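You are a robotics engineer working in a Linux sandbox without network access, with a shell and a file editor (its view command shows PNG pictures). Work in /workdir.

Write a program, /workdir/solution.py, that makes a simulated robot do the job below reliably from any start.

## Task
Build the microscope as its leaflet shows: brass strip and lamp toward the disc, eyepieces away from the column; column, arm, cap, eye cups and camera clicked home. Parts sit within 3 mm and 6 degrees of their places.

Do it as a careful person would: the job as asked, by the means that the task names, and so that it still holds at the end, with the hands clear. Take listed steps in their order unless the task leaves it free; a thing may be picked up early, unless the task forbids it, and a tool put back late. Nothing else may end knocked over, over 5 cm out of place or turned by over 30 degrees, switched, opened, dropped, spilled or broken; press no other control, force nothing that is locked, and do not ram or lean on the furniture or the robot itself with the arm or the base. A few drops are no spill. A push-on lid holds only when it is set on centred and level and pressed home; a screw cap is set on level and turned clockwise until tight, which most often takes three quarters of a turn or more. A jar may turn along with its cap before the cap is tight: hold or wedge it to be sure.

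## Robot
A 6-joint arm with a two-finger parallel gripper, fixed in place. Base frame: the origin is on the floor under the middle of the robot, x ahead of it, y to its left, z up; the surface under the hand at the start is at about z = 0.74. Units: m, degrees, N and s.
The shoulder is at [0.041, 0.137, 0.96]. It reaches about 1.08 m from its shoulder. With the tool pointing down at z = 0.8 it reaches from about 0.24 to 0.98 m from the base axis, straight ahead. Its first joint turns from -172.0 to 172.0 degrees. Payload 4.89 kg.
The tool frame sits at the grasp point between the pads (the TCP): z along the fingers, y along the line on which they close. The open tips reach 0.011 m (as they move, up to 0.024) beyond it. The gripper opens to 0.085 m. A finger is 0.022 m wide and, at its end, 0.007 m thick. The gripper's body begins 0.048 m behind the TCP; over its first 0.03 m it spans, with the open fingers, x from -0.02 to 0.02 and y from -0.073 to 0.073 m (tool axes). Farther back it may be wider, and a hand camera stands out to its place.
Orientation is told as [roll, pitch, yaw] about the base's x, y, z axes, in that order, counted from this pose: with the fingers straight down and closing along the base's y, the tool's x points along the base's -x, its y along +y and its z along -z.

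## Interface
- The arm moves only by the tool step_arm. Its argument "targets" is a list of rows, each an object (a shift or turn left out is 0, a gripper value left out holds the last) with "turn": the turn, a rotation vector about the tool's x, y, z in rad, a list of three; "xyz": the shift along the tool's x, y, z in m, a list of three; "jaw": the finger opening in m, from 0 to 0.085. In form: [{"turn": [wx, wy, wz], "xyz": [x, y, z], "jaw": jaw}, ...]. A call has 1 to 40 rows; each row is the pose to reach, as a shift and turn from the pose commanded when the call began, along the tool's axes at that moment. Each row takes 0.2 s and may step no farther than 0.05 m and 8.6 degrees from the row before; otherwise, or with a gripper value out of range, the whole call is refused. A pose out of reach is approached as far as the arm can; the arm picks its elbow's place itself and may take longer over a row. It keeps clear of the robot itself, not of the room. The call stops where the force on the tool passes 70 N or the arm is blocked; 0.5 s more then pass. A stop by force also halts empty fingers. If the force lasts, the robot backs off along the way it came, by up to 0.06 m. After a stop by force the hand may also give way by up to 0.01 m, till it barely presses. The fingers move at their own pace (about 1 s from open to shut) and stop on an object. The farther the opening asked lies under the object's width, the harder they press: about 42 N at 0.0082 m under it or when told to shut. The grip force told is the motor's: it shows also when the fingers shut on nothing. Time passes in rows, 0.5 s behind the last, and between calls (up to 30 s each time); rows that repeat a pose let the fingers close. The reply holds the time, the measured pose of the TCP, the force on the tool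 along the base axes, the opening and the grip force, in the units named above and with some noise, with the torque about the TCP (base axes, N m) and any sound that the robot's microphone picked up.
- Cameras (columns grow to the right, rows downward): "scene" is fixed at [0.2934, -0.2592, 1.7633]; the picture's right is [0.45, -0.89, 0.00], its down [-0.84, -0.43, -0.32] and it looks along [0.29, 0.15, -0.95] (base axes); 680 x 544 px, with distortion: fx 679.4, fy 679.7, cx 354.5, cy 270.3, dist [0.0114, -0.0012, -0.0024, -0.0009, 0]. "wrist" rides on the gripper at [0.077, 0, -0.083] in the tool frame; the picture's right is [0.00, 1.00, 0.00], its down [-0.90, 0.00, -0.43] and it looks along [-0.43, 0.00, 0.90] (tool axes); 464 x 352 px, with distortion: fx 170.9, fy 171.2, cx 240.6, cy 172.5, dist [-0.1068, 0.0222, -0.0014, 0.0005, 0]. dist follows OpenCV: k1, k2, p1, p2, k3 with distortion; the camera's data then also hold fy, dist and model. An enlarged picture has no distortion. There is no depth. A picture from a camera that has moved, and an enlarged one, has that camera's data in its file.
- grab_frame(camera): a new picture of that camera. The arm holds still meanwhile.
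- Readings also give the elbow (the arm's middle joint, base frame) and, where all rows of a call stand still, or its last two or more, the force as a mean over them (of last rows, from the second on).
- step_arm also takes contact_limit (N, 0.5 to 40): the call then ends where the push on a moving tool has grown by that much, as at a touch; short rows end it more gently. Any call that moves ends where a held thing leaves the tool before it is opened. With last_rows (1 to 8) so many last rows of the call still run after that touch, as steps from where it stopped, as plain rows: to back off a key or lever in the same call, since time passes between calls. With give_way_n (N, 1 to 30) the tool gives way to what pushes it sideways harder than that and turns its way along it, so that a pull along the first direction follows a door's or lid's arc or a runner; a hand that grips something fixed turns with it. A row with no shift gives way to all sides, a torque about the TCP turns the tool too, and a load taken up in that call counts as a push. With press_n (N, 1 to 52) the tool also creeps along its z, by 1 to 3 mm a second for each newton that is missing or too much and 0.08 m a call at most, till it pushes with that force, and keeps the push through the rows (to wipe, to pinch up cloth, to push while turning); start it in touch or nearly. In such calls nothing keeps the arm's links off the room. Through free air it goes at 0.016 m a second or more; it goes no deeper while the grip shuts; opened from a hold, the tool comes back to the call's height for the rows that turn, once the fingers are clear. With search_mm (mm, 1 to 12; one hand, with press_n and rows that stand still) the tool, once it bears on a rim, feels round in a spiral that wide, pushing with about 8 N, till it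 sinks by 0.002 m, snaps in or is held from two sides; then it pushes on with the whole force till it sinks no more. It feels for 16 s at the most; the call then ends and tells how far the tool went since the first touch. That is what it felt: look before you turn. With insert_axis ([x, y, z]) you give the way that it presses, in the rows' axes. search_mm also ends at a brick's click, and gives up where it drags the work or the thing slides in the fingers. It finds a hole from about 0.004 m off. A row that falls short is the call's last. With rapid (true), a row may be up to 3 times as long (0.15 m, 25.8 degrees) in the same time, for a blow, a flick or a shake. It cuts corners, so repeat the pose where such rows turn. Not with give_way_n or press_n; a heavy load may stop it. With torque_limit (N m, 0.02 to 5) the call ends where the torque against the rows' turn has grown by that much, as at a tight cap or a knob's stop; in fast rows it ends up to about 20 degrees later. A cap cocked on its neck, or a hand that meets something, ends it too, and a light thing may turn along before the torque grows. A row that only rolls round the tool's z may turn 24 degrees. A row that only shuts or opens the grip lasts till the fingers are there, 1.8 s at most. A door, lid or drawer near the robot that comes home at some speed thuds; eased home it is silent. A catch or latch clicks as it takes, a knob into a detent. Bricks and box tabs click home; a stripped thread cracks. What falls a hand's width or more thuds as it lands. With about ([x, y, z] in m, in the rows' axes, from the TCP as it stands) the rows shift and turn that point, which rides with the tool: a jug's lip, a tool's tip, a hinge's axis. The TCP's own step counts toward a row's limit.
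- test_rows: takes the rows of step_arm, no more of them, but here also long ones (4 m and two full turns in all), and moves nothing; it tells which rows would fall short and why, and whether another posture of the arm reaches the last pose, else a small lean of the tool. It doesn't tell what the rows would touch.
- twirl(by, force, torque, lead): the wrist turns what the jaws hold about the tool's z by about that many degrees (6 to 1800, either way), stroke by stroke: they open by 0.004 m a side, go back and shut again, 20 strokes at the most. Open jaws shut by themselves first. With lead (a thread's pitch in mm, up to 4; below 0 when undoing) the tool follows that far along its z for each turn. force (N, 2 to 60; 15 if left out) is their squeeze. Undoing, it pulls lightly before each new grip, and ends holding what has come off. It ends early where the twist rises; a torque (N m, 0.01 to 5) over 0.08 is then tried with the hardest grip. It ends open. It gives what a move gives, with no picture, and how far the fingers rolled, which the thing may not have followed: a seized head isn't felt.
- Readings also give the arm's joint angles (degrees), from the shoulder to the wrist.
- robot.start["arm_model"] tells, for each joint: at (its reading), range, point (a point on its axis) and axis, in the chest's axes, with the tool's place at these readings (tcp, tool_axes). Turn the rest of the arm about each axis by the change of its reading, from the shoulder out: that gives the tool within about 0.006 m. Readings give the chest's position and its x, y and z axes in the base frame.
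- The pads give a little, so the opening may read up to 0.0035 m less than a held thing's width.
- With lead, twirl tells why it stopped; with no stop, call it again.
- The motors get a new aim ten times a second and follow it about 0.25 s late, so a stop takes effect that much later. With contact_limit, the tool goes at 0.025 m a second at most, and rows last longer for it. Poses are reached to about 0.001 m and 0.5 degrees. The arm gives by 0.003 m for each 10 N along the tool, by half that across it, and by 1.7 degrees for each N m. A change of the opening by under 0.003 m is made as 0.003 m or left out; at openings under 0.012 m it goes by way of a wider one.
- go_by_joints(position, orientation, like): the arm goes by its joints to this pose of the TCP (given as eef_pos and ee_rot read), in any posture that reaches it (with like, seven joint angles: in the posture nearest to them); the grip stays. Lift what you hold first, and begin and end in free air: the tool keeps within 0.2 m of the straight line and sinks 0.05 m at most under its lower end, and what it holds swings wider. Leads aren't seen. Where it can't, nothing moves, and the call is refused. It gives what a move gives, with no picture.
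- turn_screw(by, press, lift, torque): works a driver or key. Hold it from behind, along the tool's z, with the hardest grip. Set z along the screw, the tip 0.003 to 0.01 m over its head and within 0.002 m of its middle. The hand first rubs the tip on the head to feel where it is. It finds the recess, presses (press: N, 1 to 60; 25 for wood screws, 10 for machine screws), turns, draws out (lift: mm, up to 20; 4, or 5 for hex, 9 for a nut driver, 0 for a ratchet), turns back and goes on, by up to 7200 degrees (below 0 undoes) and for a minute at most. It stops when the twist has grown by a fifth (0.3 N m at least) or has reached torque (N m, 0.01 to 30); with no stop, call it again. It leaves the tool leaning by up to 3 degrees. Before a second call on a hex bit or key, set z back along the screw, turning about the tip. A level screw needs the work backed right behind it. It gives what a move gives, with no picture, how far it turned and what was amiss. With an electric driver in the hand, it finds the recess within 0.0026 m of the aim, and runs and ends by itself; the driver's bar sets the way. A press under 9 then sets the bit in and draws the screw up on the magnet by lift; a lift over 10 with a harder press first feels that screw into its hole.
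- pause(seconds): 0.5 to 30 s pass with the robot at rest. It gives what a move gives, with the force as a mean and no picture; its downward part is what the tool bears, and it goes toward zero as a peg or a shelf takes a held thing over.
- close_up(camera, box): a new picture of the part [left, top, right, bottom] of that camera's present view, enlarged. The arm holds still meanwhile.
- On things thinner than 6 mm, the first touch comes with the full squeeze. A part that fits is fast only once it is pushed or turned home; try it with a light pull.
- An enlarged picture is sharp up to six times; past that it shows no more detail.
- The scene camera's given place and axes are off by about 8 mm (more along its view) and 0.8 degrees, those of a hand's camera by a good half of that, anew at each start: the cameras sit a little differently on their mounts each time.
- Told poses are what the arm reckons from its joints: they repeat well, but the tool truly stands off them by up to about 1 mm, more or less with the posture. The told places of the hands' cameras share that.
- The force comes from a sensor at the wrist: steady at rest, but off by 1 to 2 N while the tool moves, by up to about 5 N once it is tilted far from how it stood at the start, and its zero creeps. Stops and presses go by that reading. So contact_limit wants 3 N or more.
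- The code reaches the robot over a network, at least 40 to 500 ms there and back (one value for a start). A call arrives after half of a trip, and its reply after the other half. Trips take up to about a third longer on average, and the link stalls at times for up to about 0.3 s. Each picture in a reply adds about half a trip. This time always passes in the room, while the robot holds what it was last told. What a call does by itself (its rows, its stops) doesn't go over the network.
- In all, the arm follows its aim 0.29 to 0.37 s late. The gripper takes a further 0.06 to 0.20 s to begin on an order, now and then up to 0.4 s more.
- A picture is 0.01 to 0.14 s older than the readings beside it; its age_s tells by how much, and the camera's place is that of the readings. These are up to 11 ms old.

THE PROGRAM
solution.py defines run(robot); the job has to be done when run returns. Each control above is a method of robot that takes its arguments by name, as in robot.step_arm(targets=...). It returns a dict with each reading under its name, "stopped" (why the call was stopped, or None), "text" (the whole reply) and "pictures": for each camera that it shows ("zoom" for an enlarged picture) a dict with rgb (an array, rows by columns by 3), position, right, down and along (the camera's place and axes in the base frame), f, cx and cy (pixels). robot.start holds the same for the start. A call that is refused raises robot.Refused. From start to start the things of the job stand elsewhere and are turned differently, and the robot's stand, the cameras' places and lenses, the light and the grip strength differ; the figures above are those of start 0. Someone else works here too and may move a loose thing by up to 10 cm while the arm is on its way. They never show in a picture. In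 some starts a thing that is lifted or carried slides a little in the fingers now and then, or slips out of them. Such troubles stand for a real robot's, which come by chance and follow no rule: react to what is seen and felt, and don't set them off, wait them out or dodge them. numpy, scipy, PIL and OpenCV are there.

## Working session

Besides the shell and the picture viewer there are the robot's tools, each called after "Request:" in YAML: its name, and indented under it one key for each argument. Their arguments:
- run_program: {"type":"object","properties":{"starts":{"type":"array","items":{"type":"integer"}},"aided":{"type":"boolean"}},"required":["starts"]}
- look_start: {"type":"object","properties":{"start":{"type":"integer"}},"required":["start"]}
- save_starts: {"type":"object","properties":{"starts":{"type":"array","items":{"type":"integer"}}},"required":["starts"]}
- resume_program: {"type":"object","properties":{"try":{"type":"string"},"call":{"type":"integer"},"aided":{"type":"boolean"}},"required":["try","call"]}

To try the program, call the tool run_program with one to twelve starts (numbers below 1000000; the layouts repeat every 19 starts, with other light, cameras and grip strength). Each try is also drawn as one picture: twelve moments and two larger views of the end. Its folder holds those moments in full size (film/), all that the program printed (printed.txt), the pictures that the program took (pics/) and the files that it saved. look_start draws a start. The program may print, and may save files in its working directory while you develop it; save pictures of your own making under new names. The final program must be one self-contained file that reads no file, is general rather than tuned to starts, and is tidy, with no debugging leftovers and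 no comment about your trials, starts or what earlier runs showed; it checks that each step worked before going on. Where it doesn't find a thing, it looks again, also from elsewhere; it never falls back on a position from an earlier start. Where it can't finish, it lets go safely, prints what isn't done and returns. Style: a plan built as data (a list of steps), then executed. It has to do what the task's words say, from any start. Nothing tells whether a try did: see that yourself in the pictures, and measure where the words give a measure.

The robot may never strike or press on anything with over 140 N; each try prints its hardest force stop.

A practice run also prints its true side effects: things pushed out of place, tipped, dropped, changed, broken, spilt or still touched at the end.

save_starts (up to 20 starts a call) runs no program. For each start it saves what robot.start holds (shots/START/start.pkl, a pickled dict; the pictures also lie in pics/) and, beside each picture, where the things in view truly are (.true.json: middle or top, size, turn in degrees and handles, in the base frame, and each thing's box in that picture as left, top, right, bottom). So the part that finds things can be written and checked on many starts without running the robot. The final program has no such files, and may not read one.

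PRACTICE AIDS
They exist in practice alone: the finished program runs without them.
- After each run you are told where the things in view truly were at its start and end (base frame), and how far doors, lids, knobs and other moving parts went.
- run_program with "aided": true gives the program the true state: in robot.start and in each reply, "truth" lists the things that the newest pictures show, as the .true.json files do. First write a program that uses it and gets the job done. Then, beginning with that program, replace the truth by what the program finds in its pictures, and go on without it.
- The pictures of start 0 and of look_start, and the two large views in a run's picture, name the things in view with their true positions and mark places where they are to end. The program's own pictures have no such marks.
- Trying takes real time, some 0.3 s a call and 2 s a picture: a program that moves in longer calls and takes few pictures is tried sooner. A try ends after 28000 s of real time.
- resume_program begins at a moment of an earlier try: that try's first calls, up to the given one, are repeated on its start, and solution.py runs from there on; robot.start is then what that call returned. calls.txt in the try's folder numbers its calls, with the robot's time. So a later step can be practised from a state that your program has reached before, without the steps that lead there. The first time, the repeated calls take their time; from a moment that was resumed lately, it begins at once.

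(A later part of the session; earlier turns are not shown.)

```bash
cd /workdir && ls && wc -l src/*.py && cat src/05_dev.py src/10_geometry.py src/20_parts.py
```

```text
__pycache__
build.sh
dev
pics
runs
shots
solution.py
src
start0
tmp
   18 src/05_dev.py
  250 src/10_geometry.py
  126 src/20_parts.py
  201 src/30_robot.py
  109 src/40_views.py
  118 src/50_fit.py
  140 src/55_search.py
  220 src/58_scene.py
  216 src/60_planning.py
  533 src/70_job.py
 1931 total
import numpy as np, cv2, time as _time, pickle as _pickle  #DEV
np.set_printoptions(precision=2, suppress=True, linewidth=200)  #DEV
_DEV = {'n': 0, 't': 0.0, 'views': None}  #DEV
_LOG = open("log.txt", "w") if __name__ != "__main__" else None  #DEV
def log(*a): print(f"[{_DEV['t']:6.1f}]", *a, flush=True, file=_LOG)  #DEV
def show(a, b, shape=None, axes=None):  #DEV
    m = np.zeros(3) if shape is None else shape.middle; R = np.eye(3) if axes is None else axes[:3, :3]  #DEV
    return f"{(apply(b, m) - apply(a, m)) @ R * 1000}{np.degrees(vector_of(b @ inverse(a))) @ R}".replace('  ', ' ')  #DEV
def snap(tag, view, items):  #DEV
    im = (255 * (np.clip(view.rgb, 0, 255) / 255.) ** .75).astype(np.uint8); _DEV['n'] += 1  #DEV
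    for i, (S, T) in enumerate(items):  #DEV
        if not view.may_show(apply(T, S.middle), S.radius): continue  #DEV
        P = apply(T, S.outline(apply(inverse(T), view.eye), 300, lambda p: view.shows(apply(T, p)))[1])  #DEV
        u = np.round(view.pixels(P[~view.hidden(P, items[:i] + items[i + 1:])])).astype(int)  #DEV
        im[u[:, 1], u[:, 0]] = [(255, 0, 0), (255, 255, 0), (0, 255, 255), (255, 0, 255)][i % 4]  #DEV
    name = f"v{_DEV['n']:03d}_{tag.replace(' ', '_')}"; cv2.imwrite(name + '.png', im[..., ::-1])  #DEV
    names = {v.shape if isinstance(v, Kind) else v: k for k, v in globals().items() if isinstance(v, (Kind, Shape))}  #DEV
    with open('views.pkl', 'ab') as f: _pickle.dump((name, np.clip(view.rgb + .5, 0, 255).astype(np.uint8), view.known, view.f, view.centre, view.tool, view.jaw, view.source.mount, [(names.get(S), T) for S, T in items]), f)  #DEV
import functools
import itertools
from dataclasses import dataclass, field

import cv2
import numpy as np
from scipy.spatial.transform import Rotation

MM = 0.001
X, Y, Z = np.eye(3)


# ---------------------------------------------------------------------------
# Poses (4 x 4 matrices)
# ---------------------------------------------------------------------------

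def pose(position=(0, 0, 0), rotation=None):
    out = np.eye(4)
    out[:3, 3] = position
    if rotation is not None:
        out[:3, :3] = rotation
    return out


def shift(x=0.0, y=0.0, z=0.0):
    return pose((x, y, z))


def rotation_of(vector):
    return cv2.Rodrigues(np.asarray(vector, float))[0]


def vector_of(rotation):
    return Rotation.from_matrix(rotation[:3, :3]).as_rotvec()


def turn(axis, degrees):
    return pose(rotation=rotation_of(np.radians(degrees) * np.asarray(axis, float)))


def inverse(p):
    return np.linalg.inv(p)


def apply(p, points):
    return np.asarray(points) @ p[:3, :3].T + p[:3, 3]


def moved(p, offset):
    """The pose, shifted along the base axes."""
    return pose(offset) @ p


def nudged(p, step):
    """The pose after a small shift and turn (six numbers) in its own axes."""
    return p @ pose(step[:3], rotation_of(step[3:]))


def twist(p):
    return np.r_[p[:3, 3], vector_of(p)]


def unit(v):
    v = np.asarray(v, float)
    return v / np.maximum(np.linalg.norm(v, axis=-1, keepdims=True), 1e-12)


def angle_between(a, b):
    return np.degrees(np.arccos(np.clip(unit(a) @ unit(b), -1, 1)))


def swing(a, b):
    """The shortest rotation that takes direction a to direction b."""
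    axis = np.cross(a, b)
    if np.linalg.norm(axis) < 1e-9:
        axis = np.cross(a, X if abs(a[0]) < 0.9 else Y)
    return rotation_of(unit(axis) * np.radians(angle_between(a, b)))


def heading(p):
    return np.degrees(np.arctan2(p[1, 0], p[0, 0]))


# ---------------------------------------------------------------------------
# Shapes
# ---------------------------------------------------------------------------

WHITE, DARK, BLUE, METAL, GLASS, BRASS, GREEN = range(7)


@dataclass
class Loft:
    """A solid through cross-sections (half x, half y, corner radius, z, tone of the next band), in mm."""
    rings: list
    place: np.ndarray = field(default_factory=pose)
    is_round: bool = False

    def slabs(self):
        """Rounded boxes (half x, half y, corner radius, low z, high z) that enclose the solid."""
        slabs = []
        for a, b in zip(self.rings, self.rings[1:]):
            section = list(max(a, b)[:3])
            if b[3] > a[3] and slabs and slabs[-1][:3] == section:
                slabs[-1][4] = b[3]
            elif b[3] > a[3]:
                slabs.append([*section, a[3], b[3]])
        return np.array(slabs, float)


def lathe(*profile, place=None):
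    """A solid of revolution from (radius, z, tone) points."""
    return Loft([(r, r, r, z, tone) for r, z, tone in profile], pose() if place is None else place, True)


def block(half_x, half_y, corner, low, high, tone, bevel=0.0, hole=None, place=None):
    """A rounded block; `hole` is (half width, z of its floor) of a square hole from the top."""
    inner = (half_x - bevel, half_y - bevel, max(corner - bevel, 0.0))
    through = hole is not None and hole[1] <= low
    rings = [(hole[0], hole[0], 0, low) if through else (0, 0, 0, low), (*inner, low)]
    if bevel:
        rings += [(half_x, half_y, corner, low + bevel), (half_x, half_y, corner, high - bevel)]
    rings.append((*inner, high))
    if hole is None:
        rings.append((0, 0, 0, high))
    else:
        rings += [(hole[0], hole[0], 0, high), (hole[0], hole[0], 0, hole[1])]
    return Loft([(*ring, tone) for ring in rings], pose() if place is None else place)


class Shape:
    """A mesh of lofts that tells which of its edges and faces an eye sees."""

    def __init__(self, *lofts):
        self.lofts = lofts
        self.points = np.zeros((0, 3))
        self.quads, self.edges, self.sides = (np.zeros((0, n), int) for n in (4, 2, 2))
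        self.normals, self.tones, self.creases = np.zeros((0, 3)), np.zeros(0, int), np.zeros(0, bool)
        for loft in lofts:
            self._add(loft)
        corners = self.points[self.quads]
        self.centres = corners.mean(1)
        self.areas = np.linalg.norm(np.cross(corners[:, 2] - corners[:, 0], corners[:, 3] - corners[:, 1]), axis=1) / 2
        self.middle = (self.points.min(0) + self.points.max(0)) / 2
        self.radius = np.linalg.norm(self.points - self.middle, axis=1).max()
        self.skin = np.r_[self.surface(250), self.points[::max(1, len(self.points) // 100)]]

    def _add(self, loft):
        rings = np.array(loft.rings, float)
        if loft.is_round:
            angles, quadrant = np.arange(32) * np.pi / 16, np.zeros((32, 2))
        else:
            angles = (np.arange(4)[:, None] + np.linspace(0, 1, 5)).ravel() * np.pi / 2
            quadrant = np.repeat([[1, 1], [-1, 1], [-1, -1], [1, -1]], 5, axis=0)
        rays = np.c_[np.cos(angles), np.sin(angles)]
        outward = unit(rays + np.roll(rays, -1, 0))
        flat = (rings[:, None, :2] - rings[:, None, 2:3]) * quadrant + rings[:, None, 2:3] * rays
        count, n = len(rings), len(angles)
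        points = np.dstack([flat, np.repeat(rings[:, 3:4], n, 1)]) * MM
        widening = (np.diff(flat, axis=0) * outward).sum(2)
        normals = unit(np.dstack([np.diff(rings[:, 3])[:, None, None] * outward, -widening]))
        vertex = len(self.points) + np.arange(count * n).reshape(count, n)
        face = len(self.quads) + np.arange((count - 1) * n).reshape(count - 1, n)
        ahead, tones = np.roll(vertex, -1, 1), rings[:-1, 4].astype(int)
        edges = [np.dstack([vertex[:-1], vertex[1:]]).reshape(-1, 2)]
        sides = [np.dstack([np.roll(face, 1, 1), face]).reshape(-1, 2)]
        sharp = (np.maximum(rings[:-1, 2], rings[1:, 2]) < 1) & (np.diff(rings[:, 3]) != 0)
        creases = [(sharp[:, None] & (np.arange(n) % 5 == 2) & (not loft.is_round)).ravel()]
        closed = np.allclose(rings[0, :4], rings[-1, :4])
        for k in range(0 if closed else 1, count - 1):
            edges.append(np.c_[vertex[k], ahead[k]])
            sides.append(np.c_[face[k - 1], face[k]])
            creases.append(((normals[k - 1] * normals[k]).sum(1) < 0.85) | (tones[k - 1] != tones[k]))
        self.points = np.r_[self.points, apply(loft.place, points.reshape(-1, 3))]
        self.quads = np.r_[self.quads, np.dstack([vertex[:-1], ahead[:-1], ahead[1:], vertex[1:]]).reshape(-1, 4)]
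        self.normals = np.r_[self.normals, normals.reshape(-1, 3) @ loft.place[:3, :3].T]
        self.tones = np.r_[self.tones, np.repeat(tones, n)]
        self.edges = np.concatenate([self.edges, *edges])
        self.sides = np.concatenate([self.sides, *sides])
        self.creases = np.concatenate([self.creases, *creases])

    def clearance(self, points):
        """The distance of points (in its frame) from the shape, holes filled; below 0 inside it."""
        nearest = np.full(len(points), np.inf)
        for loft in self.lofts:
            local = apply(inverse(loft.place), points)[:, None] / MM
            half_x, half_y, corner, low, high = loft.slabs.T
            x, y = np.abs(local[..., 0]) - half_x + corner, np.abs(local[..., 1]) - half_y + corner
            side = np.hypot(np.maximum(x, 0), np.maximum(y, 0)) + np.minimum(np.maximum(x, y), 0) - corner
            end = np.maximum(low - local[..., 2], local[..., 2] - high)
            distance = np.hypot(np.maximum(side, 0), np.maximum(end, 0)) + np.minimum(np.maximum(side, end), 0)
            nearest = np.minimum(nearest, distance.min(1) * MM)
        return nearest

    def facing(self, eye):
        return ((eye - self.centres) * self.normals).sum(1)

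    def hides(self, eye, points):
        """Which of the points lie behind this shape as seen from the eye (all in its frame)."""
        hidden = np.zeros(len(points), bool)
        rays, centre = unit(points - eye), self.middle - eye
        near = np.linalg.norm(centre - (rays @ centre)[:, None] * rays, axis=1) < self.radius
        height = self.facing(eye)
        front = (height > 1e-6) & (self.areas > 1e-9)
        if near.any() and front.any():
            corners = self.points[self.quads[front]] - eye
            walls = unit(np.cross(np.roll(corners, -1, 1), corners)).astype(np.float32)
            inside = (points[near] - eye) @ self.normals[front].T + height[front] < -0.15 * MM
            for k in range(4):
                inside &= rays[near].astype(np.float32) @ walls[:, k].T > -1e-6
            hidden[near] = inside.any(1)
        return hidden

    def outline(self, eye, count, wanted=None):
        """Up to `count` evenly spread visible edge points, as (edge numbers, points, directions);
        `wanted` tells which points are of use."""
        front = (self.facing(eye) > 0)[self.sides]
        live = np.flatnonzero((front[:, 0] != front[:, 1]) | (self.creases & front.any(1)))
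        start, end = self.points[self.edges[live, 0]], self.points[self.edges[live, 1]]
        lengths = np.linalg.norm(unit(end - eye) - unit(start - eye), axis=1)
        total = np.cumsum(lengths)
        marks = (np.arange(8 * count) + 0.5) * total[-1] / (8 * count)
        k = np.searchsorted(total, marks)
        points = end[k] + (start[k] - end[k]) * ((total[k] - marks) / lengths[k])[:, None]
        chosen = np.arange(len(k)) if wanted is None else np.flatnonzero(wanted(points))
        chosen = chosen[::max(1, round(len(chosen) / count))]
        chosen = chosen[~self.hides(eye, points[chosen])]
        return live[k[chosen]], points[chosen], unit(end - start)[k[chosen]]

    def contrasts(self, eye, edges):
        """How surely these edges show: those between two faces of one tone may not."""
        sides = self.sides[edges]
        plain = (self.facing(eye)[sides] > 0).all(1) & (self.tones[sides[:, 0]] == self.tones[sides[:, 1]])
        return np.where(plain, 0.4, 1.0)

    def patches(self, eye, count):
        """Up to `count` evenly spread visible surface points, as (face numbers, points)."""
        return self._spread(self.areas * np.maximum(self.facing(eye), 0), count, eye)

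    def surface(self, count):
        return self._spread(self.areas, count, None)[1]

    def _spread(self, weights, count, eye):
        total = np.cumsum(weights)
        k = np.searchsorted(total, (np.arange(count) + 0.5) * total[-1] / count)
        u, v = (0.1 + 0.8 * (np.arange(count)[:, None] * step % 1) for step in (0.7549, 0.5698))
        a, b, c, d = self.points[self.quads[k]].transpose(1, 0, 2)
        points = (a * (1 - u) + b * u) * (1 - v) + (d * (1 - u) + c * u) * v
        seen = np.ones(count, bool) if eye is None else ~self.hides(eye, points)
        return k[seen], points[seen]


# ---------------------------------------------------------------------------
# The kit (mm; each part's z is its axis, with the origin at its underside)
# ---------------------------------------------------------------------------

def at(x=0.0, y=0.0, z=0.0):
    return shift(x * MM, y * MM, z * MM)


def tube(outer, inner, low, high, tone, place=None):
    return lathe((inner, low, tone), (outer, low, tone), (outer, high, tone), (inner, high, tone),
                 (inner, low, tone), place=place)


@dataclass(frozen=True)
class Site:
    """Where the pads may take a part: the point between them, the width there, the angle of the
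    closing line from the part's x, how far the tips reach past the point, a cost, and the line's slope."""
    point: tuple
    width: float
    across: float = 0.0
    bite: float = 9.0
    cost: float = 0.0
    slope: float = 0.0


@dataclass(eq=False)
class Kind:
    """A kind of thing. `sides` is its symmetry about z (0: round); `rests` are the turns in which
    it can lie besides standing; `reversible` things are the same upside down."""
    name: str
    shape: Shape
    sides: int = 1
    sites: tuple = ()
    rests: tuple = ()
    reversible: bool = False

    def twins(self, steps=24):
        """The poses of the part that look like itself."""
        count = self.sides or steps
        spins = [turn(Z, 360 * k / count) for k in range(count)]
        if not self.reversible:
            return spins
        over = shift(z=2 * self.shape.middle[2]) @ turn(X, 180)
        return spins + [spin @ over for spin in spins]


def all_round(sides, *sites):
    """The sites, repeated for each closing line of a square or round part."""
    angles = (0, 90) if sides else range(0, 180, 15)
    return tuple(Site(tuple(apply(turn(Z, a), s.point)), s.width, a, s.bite, s.cost) for s in sites for a in angles)


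ON_SIDE, UPSIDE_DOWN = turn(X, 90), turn(X, 180)
EYE_TUBES = [at(x, -24.9, 72.8) @ turn(X, 30) for x in (-31, 31)]

FOOT = Kind("foot", Shape(
    block(85, 110, 19.8, 0, 16.3, WHITE, bevel=2.4),
    block(22.9, 22.9, 4.9, 14, 49.6, WHITE, hole=(10.25, 16), place=at(0, 75.1)),
    tube(33, 30.6, 16, 18.4, METAL, place=at(0, -20)),
    block(12.8, 12.8, 2.5, 15, 29.9, DARK, hole=(7.35, 16), place=at(64, -20))))
DISC = Kind("stage disc", Shape(lathe((0, 0, DARK), (28.8, 0, DARK), (28.8, 10.5, DARK), (0, 10.5, DARK))),
            0, all_round(0, Site((0, 0, 7.5), 58, bite=3.0)), reversible=True)
LAMP = Kind("lamp", Shape(
    block(6.85, 6.85, 0.3, 0, 52, DARK),
    lathe((0, -13.7, METAL), (8.8, -13.7, METAL), (8.8, 7.8, METAL), (12, 14.1, METAL), (12, 18.2, METAL),
          (0, 18.2, METAL), place=at(0, 0, 55.9) @ turn(Y, -120))),
    1, (Site((6, 0, 58), 18, 90, 7.0), *(Site((-2, 0, 54.8), 32, 0, bite, 0.5, 30) for bite in (4.0, 7.0)),
        *(Site((0, 0, z), 14, across, bite, 0.2) for z in (24, 30, 36) for across in (0, 90) for bite in (4.0, 8.0))),
    (turn(X, 90) @ turn(Z, -9), turn(X, -90) @ turn(Z, 9), turn(Y, 80), turn(Y, -75)))
COLUMN = Kind("column", Shape(
    block(9.9, 9.9, 0.5, 0, 190, METAL), block(5, 0.1, 0, 39, 177.6, BRASS, place=at(0, -9.9))),
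    1, all_round(4, Site((0, 0, 172), 20, bite=12.0), Site((0, 0, 130), 20, bite=7.0, cost=0.5)),
    tuple(ON_SIDE @ turn(Z, a) for a in (0, 90, 180, 270)))
SLEEVE = Kind("sleeve", Shape(block(16.95, 16.95, 2.8, 0, 45, DARK, hole=(10.45, 0))),
              4, all_round(4, *(Site((0, y, z), 34, cost=abs(y) / 40) for y in (0, -7, 7) for z in (33, 12))),
              (ON_SIDE,), True)
ARM = Kind("focus arm", Shape(
    block(21.95, 21.95, 4.6, 0, 42, WHITE, hole=(10.3, 0)),
    block(16.95, 23, 2.8, 2, 32.2, WHITE, place=at(0, -43.9)),
    tube(32.3, 24.35, 0, 24.2, WHITE, place=at(0, -95)),
    *(lathe((5.7, 17, DARK), (5.7, 24.9, DARK), (14.7, 24.9, DARK), (14.7, 38.3, DARK), (0, 38.3, DARK),
            place=at(0, -41, 18.2) @ turn(Y, a)) for a in (90, -90))),
    1, (*(Site((0, y, z), 44, cost=abs(y) / 40) for y in (0, -8, 8) for z in (30, 12)),
        Site((0, -41, 18), 77, cost=2.0)),
    (turn(X, 170), turn(Y, 90), turn(Y, -90)))
CAP = Kind("column cap", Shape(block(13.9, 13.9, 2.7, 0, 7.6, DARK), block(13.9, 13.9, 2.7, 7.6, 15.9, DARK, 1.8)),
           4, all_round(4, Site((0, 0, 9), 28, bite=5.5)), (UPSIDE_DOWN, ON_SIDE))
ZOOM = Kind("zoom body", Shape(lathe(
    (0, 0, DARK), (21.3, 0, DARK), (21.3, 11, DARK), (24, 11, WHITE), (24, 41.8, WHITE), (27.7, 41.8, DARK),
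    (27.7, 53.7, WHITE), (27.7, 69.9, WHITE), (17.5, 69.9, WHITE), (16.35, 68.6, WHITE), (16.35, 53.7, GLASS),
    (0, 53.7, GLASS))),
    0, all_round(0, Site((0, 0, 58), 55.4, bite=10.0), Site((0, 0, 62), 55.4, bite=6.0, cost=0.3)),
    (turn(X, 83), turn(X, 50), UPSIDE_DOWN))
HEAD = Kind("binocular head", Shape(
    lathe((0, 0, METAL), (16, 0, METAL), (16, 14, METAL)),
    block(48, 27.9, 11.5, 14, 47.1, WHITE, bevel=3.6),
    tube(14.45, 12.65, 47, 62.5, DARK, place=at(0, 12.1)),
    *(tube(14.45, 12.65, -38, 0, DARK, place=mouth) for mouth in EYE_TUBES)),
    1, (Site((0, 0, 38), 56, 90, 8.0), Site((0, 0, 41), 56, 90, 6.0, 0.3), Site((0, 12, 57), 29, 0, 6.0, 2.0),
        Site((0, 12, 57), 29, 90, 6.0, 2.0), Site((0, 0, 7), 32, 0, 6.0, 3.0),
        *(Site((x, -20, 64.3), 29, 0, bite, 2.5) for x in (-31, 31) for bite in (5.0, 9.0))),
    (*(turn(X, a) for a in (-53, 53, -90, 79, -156, 150)), *(turn(Y, a) for a in (24, -24, 90, -90))))
EYEPIECE = Kind("eyepiece", Shape(lathe(
    (0, 0, METAL), (11.65, 0, METAL), (11.65, 19.3, DARK), (15.3, 19.3, DARK), (15.3, 30.1, WHITE), (15.3, 32.4, DARK),
    (15.3, 36.6, DARK), (13.3, 37.8, DARK), (13.3, 41.9, DARK), (9.2, 41.9, GLASS), (0, 41.9, GLASS))),
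    0, all_round(0, Site((0, 0, 28), 30.5, bite=5.0), Site((0, 0, 31), 30.5, bite=3.0, cost=0.5)),
    (ON_SIDE, turn(X, 80), UPSIDE_DOWN))
CUP = Kind("eye cup", Shape(lathe((13.9, 0, DARK), (16.55, 0, DARK), (16.55, 14, DARK), (13.4, 14, DARK), (13.9, 0, DARK))),
           0, all_round(0, Site((0, 0, 8), 33, bite=5.0)), (ON_SIDE,), True)
ADAPTER = Kind("camera adapter", Shape(lathe(
    (0, 0, METAL), (10.9, 0, METAL), (10.9, 13.9, METAL), (14.6, 13.9, METAL), (14.6, 35.9, METAL),
    (12.05, 35.9, METAL), (12.05, 39.8, METAL), (11.1, 40.9, METAL), (8, 40.9, GLASS), (0, 40.9, GLASS))),
    0, all_round(0, Site((0, 0, 28), 29.2)), (ON_SIDE, UPSIDE_DOWN))
CAMERA = Kind("camera", Shape(
    tube(16.1, 12.4, 0, 6, DARK), block(19.85, 19.85, 5.4, 6, 39.9, BLUE, bevel=1.0),
    lathe((12, 39.9, DARK), (12, 40.1, DARK), (0, 40.1, DARK))),
    4, all_round(4, Site((0, 0, 28), 40)), (ON_SIDE, UPSIDE_DOWN))

HOLDERS = Shape(block(21.9, 21.9, 3.1, 8, 33.4, DARK, hole=(10.5, 8), place=at(-270, 95)),
                block(17.9, 17.9, 3, 8, 19.4, DARK, hole=(7.5, 8), place=at(-340, 85)))
BOARD = Shape(block(380, 150, 12, 0, 8, GREEN), *HOLDERS.lofts)
COLUMN_HOLDER = at(-270, 95, 8)
LEAFLET = Shape(block(212, 1.5, 0, 0, 307, WHITE, place=turn(X, -30)))
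TABLE, BOARD_TOP = 0.740, 0.748
```

```bash
cd /workdir && cat src/30_robot.py src/40_views.py src/50_fit.py
```

```text
# ---------------------------------------------------------------------------
# The robot: hand, kinematics and motion
# ---------------------------------------------------------------------------

OPEN = 0.085
TOOL_DOWN = np.diag([-1.0, 1.0, -1.0, 1.0])
ROW_LIMIT = 40


def knuckle_of(jaw):
    """The joint of a finger with its link, as tool (y, z) in mm."""
    y = jaw / MM / 2 + 8
    return np.array([y, -79 + np.sqrt(60 ** 2 - (y - 13.2) ** 2)])


def tip_of(jaw):
    """How far the finger tips reach beyond the TCP."""
    return (knuckle_of(jaw)[1] + 43) * MM


def link(a, b, radius, half_x):
    """A bar with round ends between two points of the tool's y-z plane."""
    along = np.r_[0, unit(np.subtract(b, a))]
    place = pose(np.r_[0, np.add(a, b) / 2] * MM, np.c_[along, np.cross(X, along), X])
    return block(np.linalg.norm(np.subtract(b, a)) / 2 + radius, radius, radius, -half_x, half_x, DARK, place=place)


@functools.lru_cache(None)
def fingers_shape(jaw_mm):
    half, tip, knuckle = jaw_mm / 2, tip_of(jaw_mm * MM) / MM, knuckle_of(jaw_mm * MM)
    lean = np.arctan2(knuckle[0] - 13.2, knuckle[1] + 79)
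    crank = (30.6, -85.5) + 31.7 * np.array([np.cos(0.555 - lean), np.sin(0.555 - lean)])
    heel = knuckle + (18, -7)
    finger = [block(11, 3.5, 0, tip - 37.5, tip, DARK, place=at(0, half + 3.5)),
              block(7.5, 3.8, 0, tip - 43, tip - 6, DARK, place=at(0, half + 10.8)),
              link((13.2, -79), knuckle, 6.5, 17.5), link(knuckle, heel, 7, 13.5), link(heel, crank, 7, 13.5)]
    mirrored = [Loft(loft.rings, turn(Z, 180) @ loft.place) for loft in finger]
    palm = Loft([(0, 0, 0, -104, DARK), (19.5, 42, 3, -104, DARK), (19.5, 42, 3, -82, DARK),
                 (15, 17, 3, -48, DARK), (0, 0, 0, -48, DARK)])
    return Shape(*finger, *mirrored, palm)


HAND_BODY = Shape(
    lathe((0, -200, DARK), (39, -200, DARK), (39, -102, DARK), (0, -102, DARK)),
    block(11, 19, 0, -126, -84, DARK, place=at(-46)),
    block(14, 14, 0, -28, 1, DARK, place=at(77, 0, -83) @ turn(Y, -25.5)),
    block(22, 7, 0, -7, 7, DARK, place=at(54, 0, -116) @ turn(Y, -20)))
PAD_POINTS = 96


@functools.lru_cache(None)
def hand_points(jaw_mm):
    """Points all over the hand, in the tool frame, those of the pads first."""
    shape, tip = fingers_shape(jaw_mm), tip_of(jaw_mm * MM)
    pads = [(x * MM, side * (jaw_mm / 2 + y) * MM, tip - z * MM) for side in (1, -1) for y in (0, 7)
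            for x in (-11, -4, 4, 11) for z in (0, 6, 12, 19, 28, 37)]
    links = np.r_[shape.surface(800), HAND_BODY.surface(500)]
    return np.r_[pads, links[links[:, 2] < tip - 12 * MM]]


class Kinematics:
    """Closed-form joints of the arm, in the posture (elbow up, wrist unflipped) in which it starts."""

    def __init__(self, start):
        model = start["arm_model"]
        points, axes = np.array(model["point"]), np.array(model["axis"])
        side = axes[1]
        self.base = points[0] + start["chest position"]
        self.offset = (points[6] - points[0]) @ side
        flat = points - np.outer(points @ side, side)
        self.upper, self.fore = np.linalg.norm(flat[3] - flat[1]), np.linalg.norm(flat[4] - flat[3])
        centre = points[5] + axes[5] * ((points[6] - points[5]) @ axes[5])
        self.wrist, self.tool = np.linalg.norm(centre - points[5]), np.linalg.norm(model["tcp"] - centre)
        self.ranges = np.array(model["range"])[[0, 1, 3, 4, 5, 6]]

    def _wrist_frame(self, position, pointing):
        centre = position - self.tool * pointing - self.base
        turned = np.arctan2(centre[1], centre[0]) - np.arcsin(min(1.0, self.offset / np.hypot(*centre[:2])))
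        out, side = np.array([np.cos(turned), np.sin(turned), 0]), np.array([-np.sin(turned), np.cos(turned), 0])
        pitch = np.arctan2(-pointing @ out, -pointing[2])
        return centre, turned, out, side, pitch, np.cos(pitch) * out - np.sin(pitch) * Z

    def roll(self, tool):
        link_axis = self._wrist_frame(tool[:3, 3], tool[:3, 2])[-1]
        return np.degrees(np.arctan2(tool[:3, 0] @ np.cross(link_axis, tool[:3, 2]), -tool[:3, 0] @ link_axis))

    def with_roll(self, position, pointing, roll):
        x = -self._wrist_frame(position, pointing)[-1]
        return pose(position, np.c_[x, np.cross(pointing, x), pointing]) @ turn(Z, roll)

    def solve(self, tool):
        """(degrees left to the nearest limit, balls (x, y, z, radius) that cover wrist and forearm)."""
        centre, turned, out, side, pitch, link_axis = self._wrist_frame(tool[:3, 3], tool[:3, 2])
        joint = centre - self.wrist * link_axis
        ahead, up = joint @ out, joint[2]
        cosine = (ahead ** 2 + up ** 2 - self.upper ** 2 - self.fore ** 2) / (2 * self.upper * self.fore)
        elbow = np.arccos(np.clip(cosine, -1, 1))
        shoulder = np.arctan2(ahead, up) - np.arctan2(self.fore * np.sin(elbow), self.upper + self.fore * np.cos(elbow))
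        sideways = np.degrees(np.arcsin(np.clip(-tool[:3, 2] @ side, -1, 1)))
        joints = np.r_[np.degrees([turned, shoulder, elbow, shoulder + elbow - pitch]), 90 + sideways, self.roll(tool)]
        room = min((joints - self.ranges[:, 0]).min(), (self.ranges[:, 1] - joints).min(),
                   joints[2] - 14, 72 - abs(sideways), 215 - joints[3])
        bend = self.upper * (np.sin(shoulder) * out + np.cos(shoulder) * Z)
        end = joint - self.offset * side
        balls = [(centre, 0.06), (centre + 0.03 * link_axis, 0.05), (joint, 0.06), (joint - 0.05 * link_axis, 0.05),
                 (end, 0.06), ((end + joint) / 2, 0.05), *((end + (bend - end) * k / 5, 0.055) for k in range(1, 5))]
        return room, np.array([np.r_[self.base + point, radius] for point, radius in balls])

    def between(self, a, b, step=0.02, degrees=6.0):
        """Poses from a to b, straight in place and even in the last joint; a itself is left out."""
        first, last = self.roll(a), self.roll(b)
        lean = vector_of(swing(a[:3, 2], b[:3, 2]))

        def pose_at(s):
            return self.with_roll(a[:3, 3] + s * (b[:3, 3] - a[:3, 3]), rotation_of(s * lean) @ a[:3, 2],
                                  first + s * (last - first))
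        probes = [pose_at(s) for s in np.linspace(0, 1, 7)]
        fastest = 6 * max(np.degrees(np.linalg.norm(vector_of(inverse(p) @ q))) for p, q in zip(probes, probes[1:]))
        count = int(np.ceil(max(np.linalg.norm(b[:3, 3] - a[:3, 3]) / step, fastest / degrees, 1)))
        return [pose_at(k / count) for k in range(1, count + 1)]


def straight(a, b, step=0.02, degrees=6.0):
    """Poses from a to b by the shortest shift and turn; a itself is left out."""
    change = twist(inverse(a) @ b)
    count = int(np.ceil(max(np.linalg.norm(change[:3]) / step, np.degrees(np.linalg.norm(change[3:])) / degrees, 1)))
    return [nudged(a, change * k / count) for k in range(1, count + 1)]


class Arm:
    """Moves the tool through poses of the base frame. Rows count from the pose last commanded,
    which is reckoned along in `aim`."""

    def __init__(self, robot):
        self.robot = robot
        self.kinematics = Kinematics(robot.start)
        self.reading = robot.start
        self.aim = self.tool
        self.clicks = 0

    @property
    def tool(self):
        turned = Rotation.from_euler("xyz", self.reading["ee_rot"], degrees=True).as_matrix()
        return pose(self.reading["eef_pos"], turned) @ TOOL_DOWN

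    @property
    def jaw(self):
        return float(np.clip(self.reading["width"], 0, OPEN))

    @property
    def force(self):
        return np.array(self.reading["force"])

    def _note(self, reading):
        self.reading = reading
        heard = reading["text"].partition("heard")[2]
        self.clicks += "snap" in heard or "click" in heard
        _DEV['t'] = reading['time']  #DEV
        extra = [l for l in reading['text'].split('\n') if l.split(':')[0] not in ('time', 'eef_pos', 'ee_rot', 'force', 'mean force', 'wrist_torque', 'width', 'finger_force', 'joint angles', 'elbow', 'chest position', 'chest axes') and 'joints allow' not in l and 'as much as was asked' not in l and l.strip()]  #DEV
        if extra: log('      >>', ' / '.join(extra)[:300], self.force)  #DEV

    def follow(self, poses, jaw=None, **options):
        """Runs the poses as rows; tells whether they all ran."""
        for first in range(0, len(poses), ROW_LIMIT):
            part = poses[first:first + ROW_LIMIT]
            changes = [twist(inverse(self.aim) @ p) for p in part]
            rows = [{"xyz": c[:3].tolist(), "turn": c[3:].tolist(), **({} if jaw is None else {"jaw": float(jaw)})}
                    for c in changes]
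            self._note(self.robot.step_arm(targets=rows, **options))
            if self.reading["stopped"] or "press_n" in options:
                self.aim = self.tool
                return not self.reading["stopped"]
            self.aim = part[-1]
        return True

    def slide(self, target, step=0.02, **options):
        return self.follow(straight(self.aim, target, step) + [target], **options)

    def advance(self, offset, step=0.02, **options):
        return self.slide(moved(self.aim, offset), step, **options)

    def sync(self, along=(0, 0, 0)):
        """Takes the measured pose for the aim, but for the little that it lags along the last move."""
        tool, along = self.tool, np.asarray(along, float)
        self.aim = moved(tool, along * np.clip((self.aim - tool)[:3, 3] @ along, -0.7 * MM, 0.7 * MM))

    def press(self, direction, force, rows=8, **options):
        axis = (direction @ self.aim[:3, :3]).tolist()
        return self.follow([self.aim] * rows, press_n=force, insert_axis=axis, **options)

    def ease(self, direction):
        """Backs off till the tool hardly pushes along the direction."""
        for _ in range(4):
            push = -self.force @ direction
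            if push > 5:
                self.follow([moved(self.aim, -direction * max(push * 0.25, 1.5) * MM)] * 4)

    def set_jaw(self, jaw):
        self.follow([self.aim] * 3, jaw)


# ---------------------------------------------------------------------------
# Pictures from the hand camera
# ---------------------------------------------------------------------------

def camera_of(picture):
    u, _, vt = np.linalg.svd(np.c_[picture["right"], picture["down"], picture["along"]])
    return pose(picture["position"], u @ vt)


def distorted_pixels(picture, camera, points):
    """Where points fall in a camera's plain picture."""
    local = apply(inverse(camera), points)
    flat = np.clip(local[:, :2] / np.maximum(local[:, 2:], 1e-3), -1.7, 1.7)
    square = np.minimum((flat ** 2).sum(1, keepdims=True), 3.0)
    k1, k2 = picture.get("dist", (0, 0))[:2]
    return flat * (1 + k1 * square + k2 * square ** 2) * picture["f"] + (picture["cx"], picture["cy"])


class HandCamera:
    """Takes enlarged pictures and holds the camera's place on the tool, which calibration corrects."""

    def __init__(self, arm):
        self.arm = arm
        self.plain = arm.robot.start["pictures"]["wrist"]
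        self.size = np.array(self.plain["rgb"].shape[1::-1])
        self.told_mount = inverse(arm.tool) @ camera_of(self.plain)
        self.mount = self.told_mount.copy()
        self.green = np.array([85.0, 120.0, 102.0])

    def look(self, points, least_zoom=1.0, margin=4):
        """A view that holds the points, pieced together from several pictures where `least_zoom` needs it."""
        pixels = distorted_pixels(self.plain, self.arm.tool @ self.mount, points)
        low, high = pixels.min(0) - margin, pixels.max(0) + margin
        grow = np.maximum(self.size / 6 - (high - low), 0) / 2
        low = np.clip(low - grow, 0, self.size * 5 / 6)
        high = np.clip(high + grow, low + self.size / 6, self.size)
        counts = np.ceil((high - low) * least_zoom / self.size).astype(int)
        cell = (high - low) / counts
        tiles = []
        for index in itertools.product(*map(range, counts)):
            overlap = 5 * (counts > 1)
            box = np.r_[np.maximum(low + cell * index - overlap, 0), np.minimum(low + cell * index + cell + overlap, self.size)]
            tiles.append(self.arm.robot.close_up(camera="wrist", box=[int(v) for v in box])["pictures"]["zoom"])
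        tool = pose(self.arm.tool[:3, 3], camera_of(tiles[0])[:3, :3] @ self.told_mount[:3, :3].T)
        return View(tiles, tool, self.arm.jaw, self)


class View:
    """An undistorted picture with the tool pose and finger opening at which it was taken."""

    def __init__(self, tiles, tool, jaw, camera):
        self.tool, self.source = tool, camera
        self.hand = [(fingers_shape(round(jaw / MM)), tool)]
        self.jaw = jaw  #DEV
        self.f = float(np.median([tile["f"] for tile in tiles]))
        scales = [self.f / tile["f"] for tile in tiles]
        starts = [-scale * np.array([tile["cx"], tile["cy"]]) for scale, tile in zip(scales, tiles)]
        ends = [start + scale * np.array(tile["rgb"].shape[1::-1]) for start, scale, tile in zip(starts, scales, tiles)]
        self.centre = -np.min(starts, 0)
        self.size = np.round(np.max(ends, 0) + self.centre).astype(int)
        total, cover = (np.zeros((*self.size[::-1], n), np.float32) for n in (3, 1))
        for tile, scale, start in zip(tiles, scales, starts):
            warp = np.c_[scale * np.eye(2), start + self.centre]
            weight = cv2.warpAffine(np.ones(tile["rgb"].shape[:2], np.float32), warp, self.size)[..., None] > 0.99
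            piece = weight * cv2.warpAffine(tile["rgb"].astype(np.float32), warp, self.size)
            shared = (weight & (cover > 0))[..., 0] & (piece.max(2) < 245)
            if shared.sum() > 100:
                piece *= (total[shared] / cover[shared]).sum(0) / piece[shared].sum(0)
            total += piece
            cover += weight
        self.rgb = total / np.maximum(cover, 1)
        self.known = cv2.erode((cover[..., 0] > 0).astype(np.uint8), np.ones((7, 7)), borderValue=0)
        self.smooth = cv2.GaussianBlur(16 * np.sqrt(self.rgb + 6), (0, 0), 0.8)
        self.grain = 3.0

    @property
    def camera(self):
        return self.tool @ self.source.mount

    @property
    def eye(self):
        return self.camera[:3, 3]

    def pixels(self, points):
        local = apply(inverse(self.camera), points)
        return self.centre + self.f * local[..., :2] / np.maximum(local[..., 2:], 1e-3)

    def may_show(self, centre, radius):
        depth = apply(inverse(self.camera), centre)[2]
        pixel, reach = self.pixels(centre), self.f * radius / max(depth, 1e-3)
        return depth > 0 and (pixel > -reach).all() and (pixel < self.size + reach).all()

    def read(self, image, pixels):
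        """The image's values at the nearest pixels; its rim's values outside it."""
        column, row = (np.clip(pixels[..., k] + 0.5, 0, self.size[k] - 1).astype(np.int32) for k in (0, 1))
        return image[row, column]

    def shows(self, points):
        return self.read(self.known, self.pixels(points)) > 0

    def hidden(self, points, others):
        """Which points are out of the picture, or behind the hand or one of the (shape, pose) pairs."""
        out = ~self.shows(points)
        for shape, place in [*self.hand, *others]:
            back = inverse(place)
            out |= shape.hides(apply(back, self.eye), apply(back, points))
        return out


# ---------------------------------------------------------------------------
# Fitting a shape to the edges in pictures
# ---------------------------------------------------------------------------

def spread(sideways, along, tilt, spin):
    """How far a pose may be off (mm and degrees) across, along and about the z axis."""
    return np.r_[np.array([sideways, sideways, along]) * MM, np.radians([tilt, tilt, spin])]


MOUNT_SPREAD = spread(5, 7, 1, 1)
POSTURE_SPREAD = 0.25 * MM
POINT_NOISE = 1.2


def edge_peaks(view, pixels, normals, reach):
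    """The offsets along the normals at which the picture has edges, and how clear each one is."""
    offsets = np.arange(-reach - 1, reach + 1.01, 0.5)
    lines = pixels[:, None] + offsets[:, None] * normals[:, None]
    along = normals[:, None, ::-1] * (1, -1)
    profile = sum(cv2.remap(view.smooth, (lines + k * along).astype(np.float32), None, cv2.INTER_LINEAR,
                            borderMode=cv2.BORDER_REPLICATE) for k in (-1.5, 0, 1.5)) / 3
    slope = np.sqrt(((profile[:, 2:] - profile[:, :-2]) ** 2).mean(2))
    before, peak, after = slope[:, :-2], slope[:, 1:-1], slope[:, 2:]
    refined = np.clip(0.25 * (before - after) / np.minimum(before - 2 * peak + after, -1e-6), -0.25, 0.25)
    return offsets[2:-2] + refined, ((peak >= before) & (peak > after)) * peak ** 2 / (peak ** 2 + view.grain ** 2)


class Sighting:
    """A shape's visible edges in one view, with the picture's edges that lie near them."""

    def __init__(self, view, shape, place, others, count, blur):
        eye = apply(inverse(place), view.eye)
        edges, points, directions = shape.outline(eye, count, lambda points: view.shows(apply(place, points)))
        points, directions = apply(place, points), directions @ place[:3, :3].T
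        seen = ~view.hidden(points, others)
        self.view, self.points = view, points[seen]
        if not seen.any():
            return
        camera, pixels = view.camera, view.pixels(self.points)
        normals = unit(view.pixels(self.points + 1e-4 * directions[seen]) - pixels)[:, ::-1] * (1, -1)
        depth = apply(inverse(camera), self.points)[:, 2:]
        self.gradient = np.c_[normals * view.f, -((pixels - view.centre) * normals).sum(1)] / depth @ camera[:3, :3].T
        self.blur = max(blur * view.f / depth.mean(), 1.0)
        self.offsets, self.clarity = edge_peaks(view, pixels, normals, int(2.5 * self.blur + 2))
        self.weights = shape.contrasts(eye, edges[seen])

    def jacobian(self, frame):
        """How the edges move along their normals as the shape shifts and turns in that frame."""
        gradient = self.gradient @ frame[:3, :3]
        return np.c_[gradient, np.cross(apply(inverse(frame), self.points), gradient)]

    def match(self, expected):
        """For each point, where the picture's edge seems to be and how sure that is."""
        likely = self.clarity * np.exp(-0.5 * ((self.offsets - expected[:, None]) / self.blur) ** 2)
        total = likely.sum(1)
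        return (likely * self.offsets).sum(1) / (total + 1e-9), total / (total + 0.15)

    def support(self):
        return (self.clarity * np.exp(-0.5 * (self.offsets / (1.3 * self.blur)) ** 2)).max(1)


def sightings(views, shape, place, others, count, blur):
    middle = apply(place, shape.middle)
    near = [view for view in views if view.may_show(middle, shape.radius)]
    seen = (Sighting(view, shape, place, others, count, blur) for view in near)
    return [s for s in seen if len(s.points) > count / 12]


def fit(shape, guess, doubt, views, others=(), blurs=(2, 1, 0.5, 0.25, 0), axes=None, count=220, calibrate=False):
    """The pose near `guess` that lays the shape's edges on those of the views. `doubt` is the guess's
    spread in `axes` (the base's if left out); with `calibrate` the camera's mount is corrected too."""
    frame = pose(apply(guess, shape.middle), None if axes is None else axes[:3, :3])
    place, camera = guess, views[0].source
    doubts = np.r_[doubt, MOUNT_SPREAD if calibrate else np.full(6, 1e-9), np.full(3 * len(views), POSTURE_SPREAD)]
    state = np.zeros(len(doubts))
    for blur in blurs:
        seen = sightings(views, shape, place, others, count, blur * MM)
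        if not seen:
            break
        pivot = pose(apply(place, shape.middle), frame[:3, :3])
        jacobians = []
        for s in seen:
            jacobian = np.zeros((len(s.points), len(doubts)))
            jacobian[:, :6], jacobian[:, 6:12] = s.jacobian(pivot), -s.jacobian(s.view.camera)
            first = 12 + 3 * views.index(s.view)
            jacobian[:, first:first + 3] = s.gradient * (len(seen) > 1)
            jacobians.append(jacobian * doubts)
        step = np.r_[np.zeros(12), state[12:]]
        state[12:] = 0
        for _ in range(5):
            information, pull = np.eye(len(doubts)), -state
            for s, jacobian in zip(seen, jacobians):
                target, sureness = s.match(jacobian @ step)
                weighted = jacobian.T * (sureness * s.weights / (POINT_NOISE * s.blur) ** 2)
                information, pull = information + weighted @ jacobian, pull + weighted @ target
            step = np.linalg.solve(information, pull)
        state += step
        place = nudged(pivot, (step * doubts)[:6]) @ inverse(pivot) @ place
        if calibrate:
            camera.mount = nudged(camera.mount, (step * doubts)[6:12])
    return place


def support(shape, place, views, others=(), blur=0.3):
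    """The share of the shape's visible edges that the views show; 0 where it is out of sight."""
    seen = sightings(views, shape, place, others, 200, blur * MM)
    return sum(s.support() @ s.weights for s in seen) / (sum(s.weights.sum() for s in seen) + 1e-9)


def refit(shape, guess, views, others, usual, wide, axes=None):
    """(support, pose) of a shape that is most likely within `usual` of the guess, and at worst within `wide`."""
    near = fit(shape, guess, usual, views, others, (1, 0.5, 0.25, 0, 0), axes, 320)
    far = fit(shape, guess, wide, views, others, (4, 2.5, 1.5, 0.8, 0.4, 0, 0), axes, 320)
    near_support, far_support = (support(shape, place, views, others) for place in (near, far))
    log(f'    refit near {near_support:.2f} {show(guess, near, shape, axes)} far {far_support:.2f} {show(guess, far, shape, axes)}')  #DEV
    return (near_support, near) if near_support > far_support - 0.05 else (far_support, far)
```

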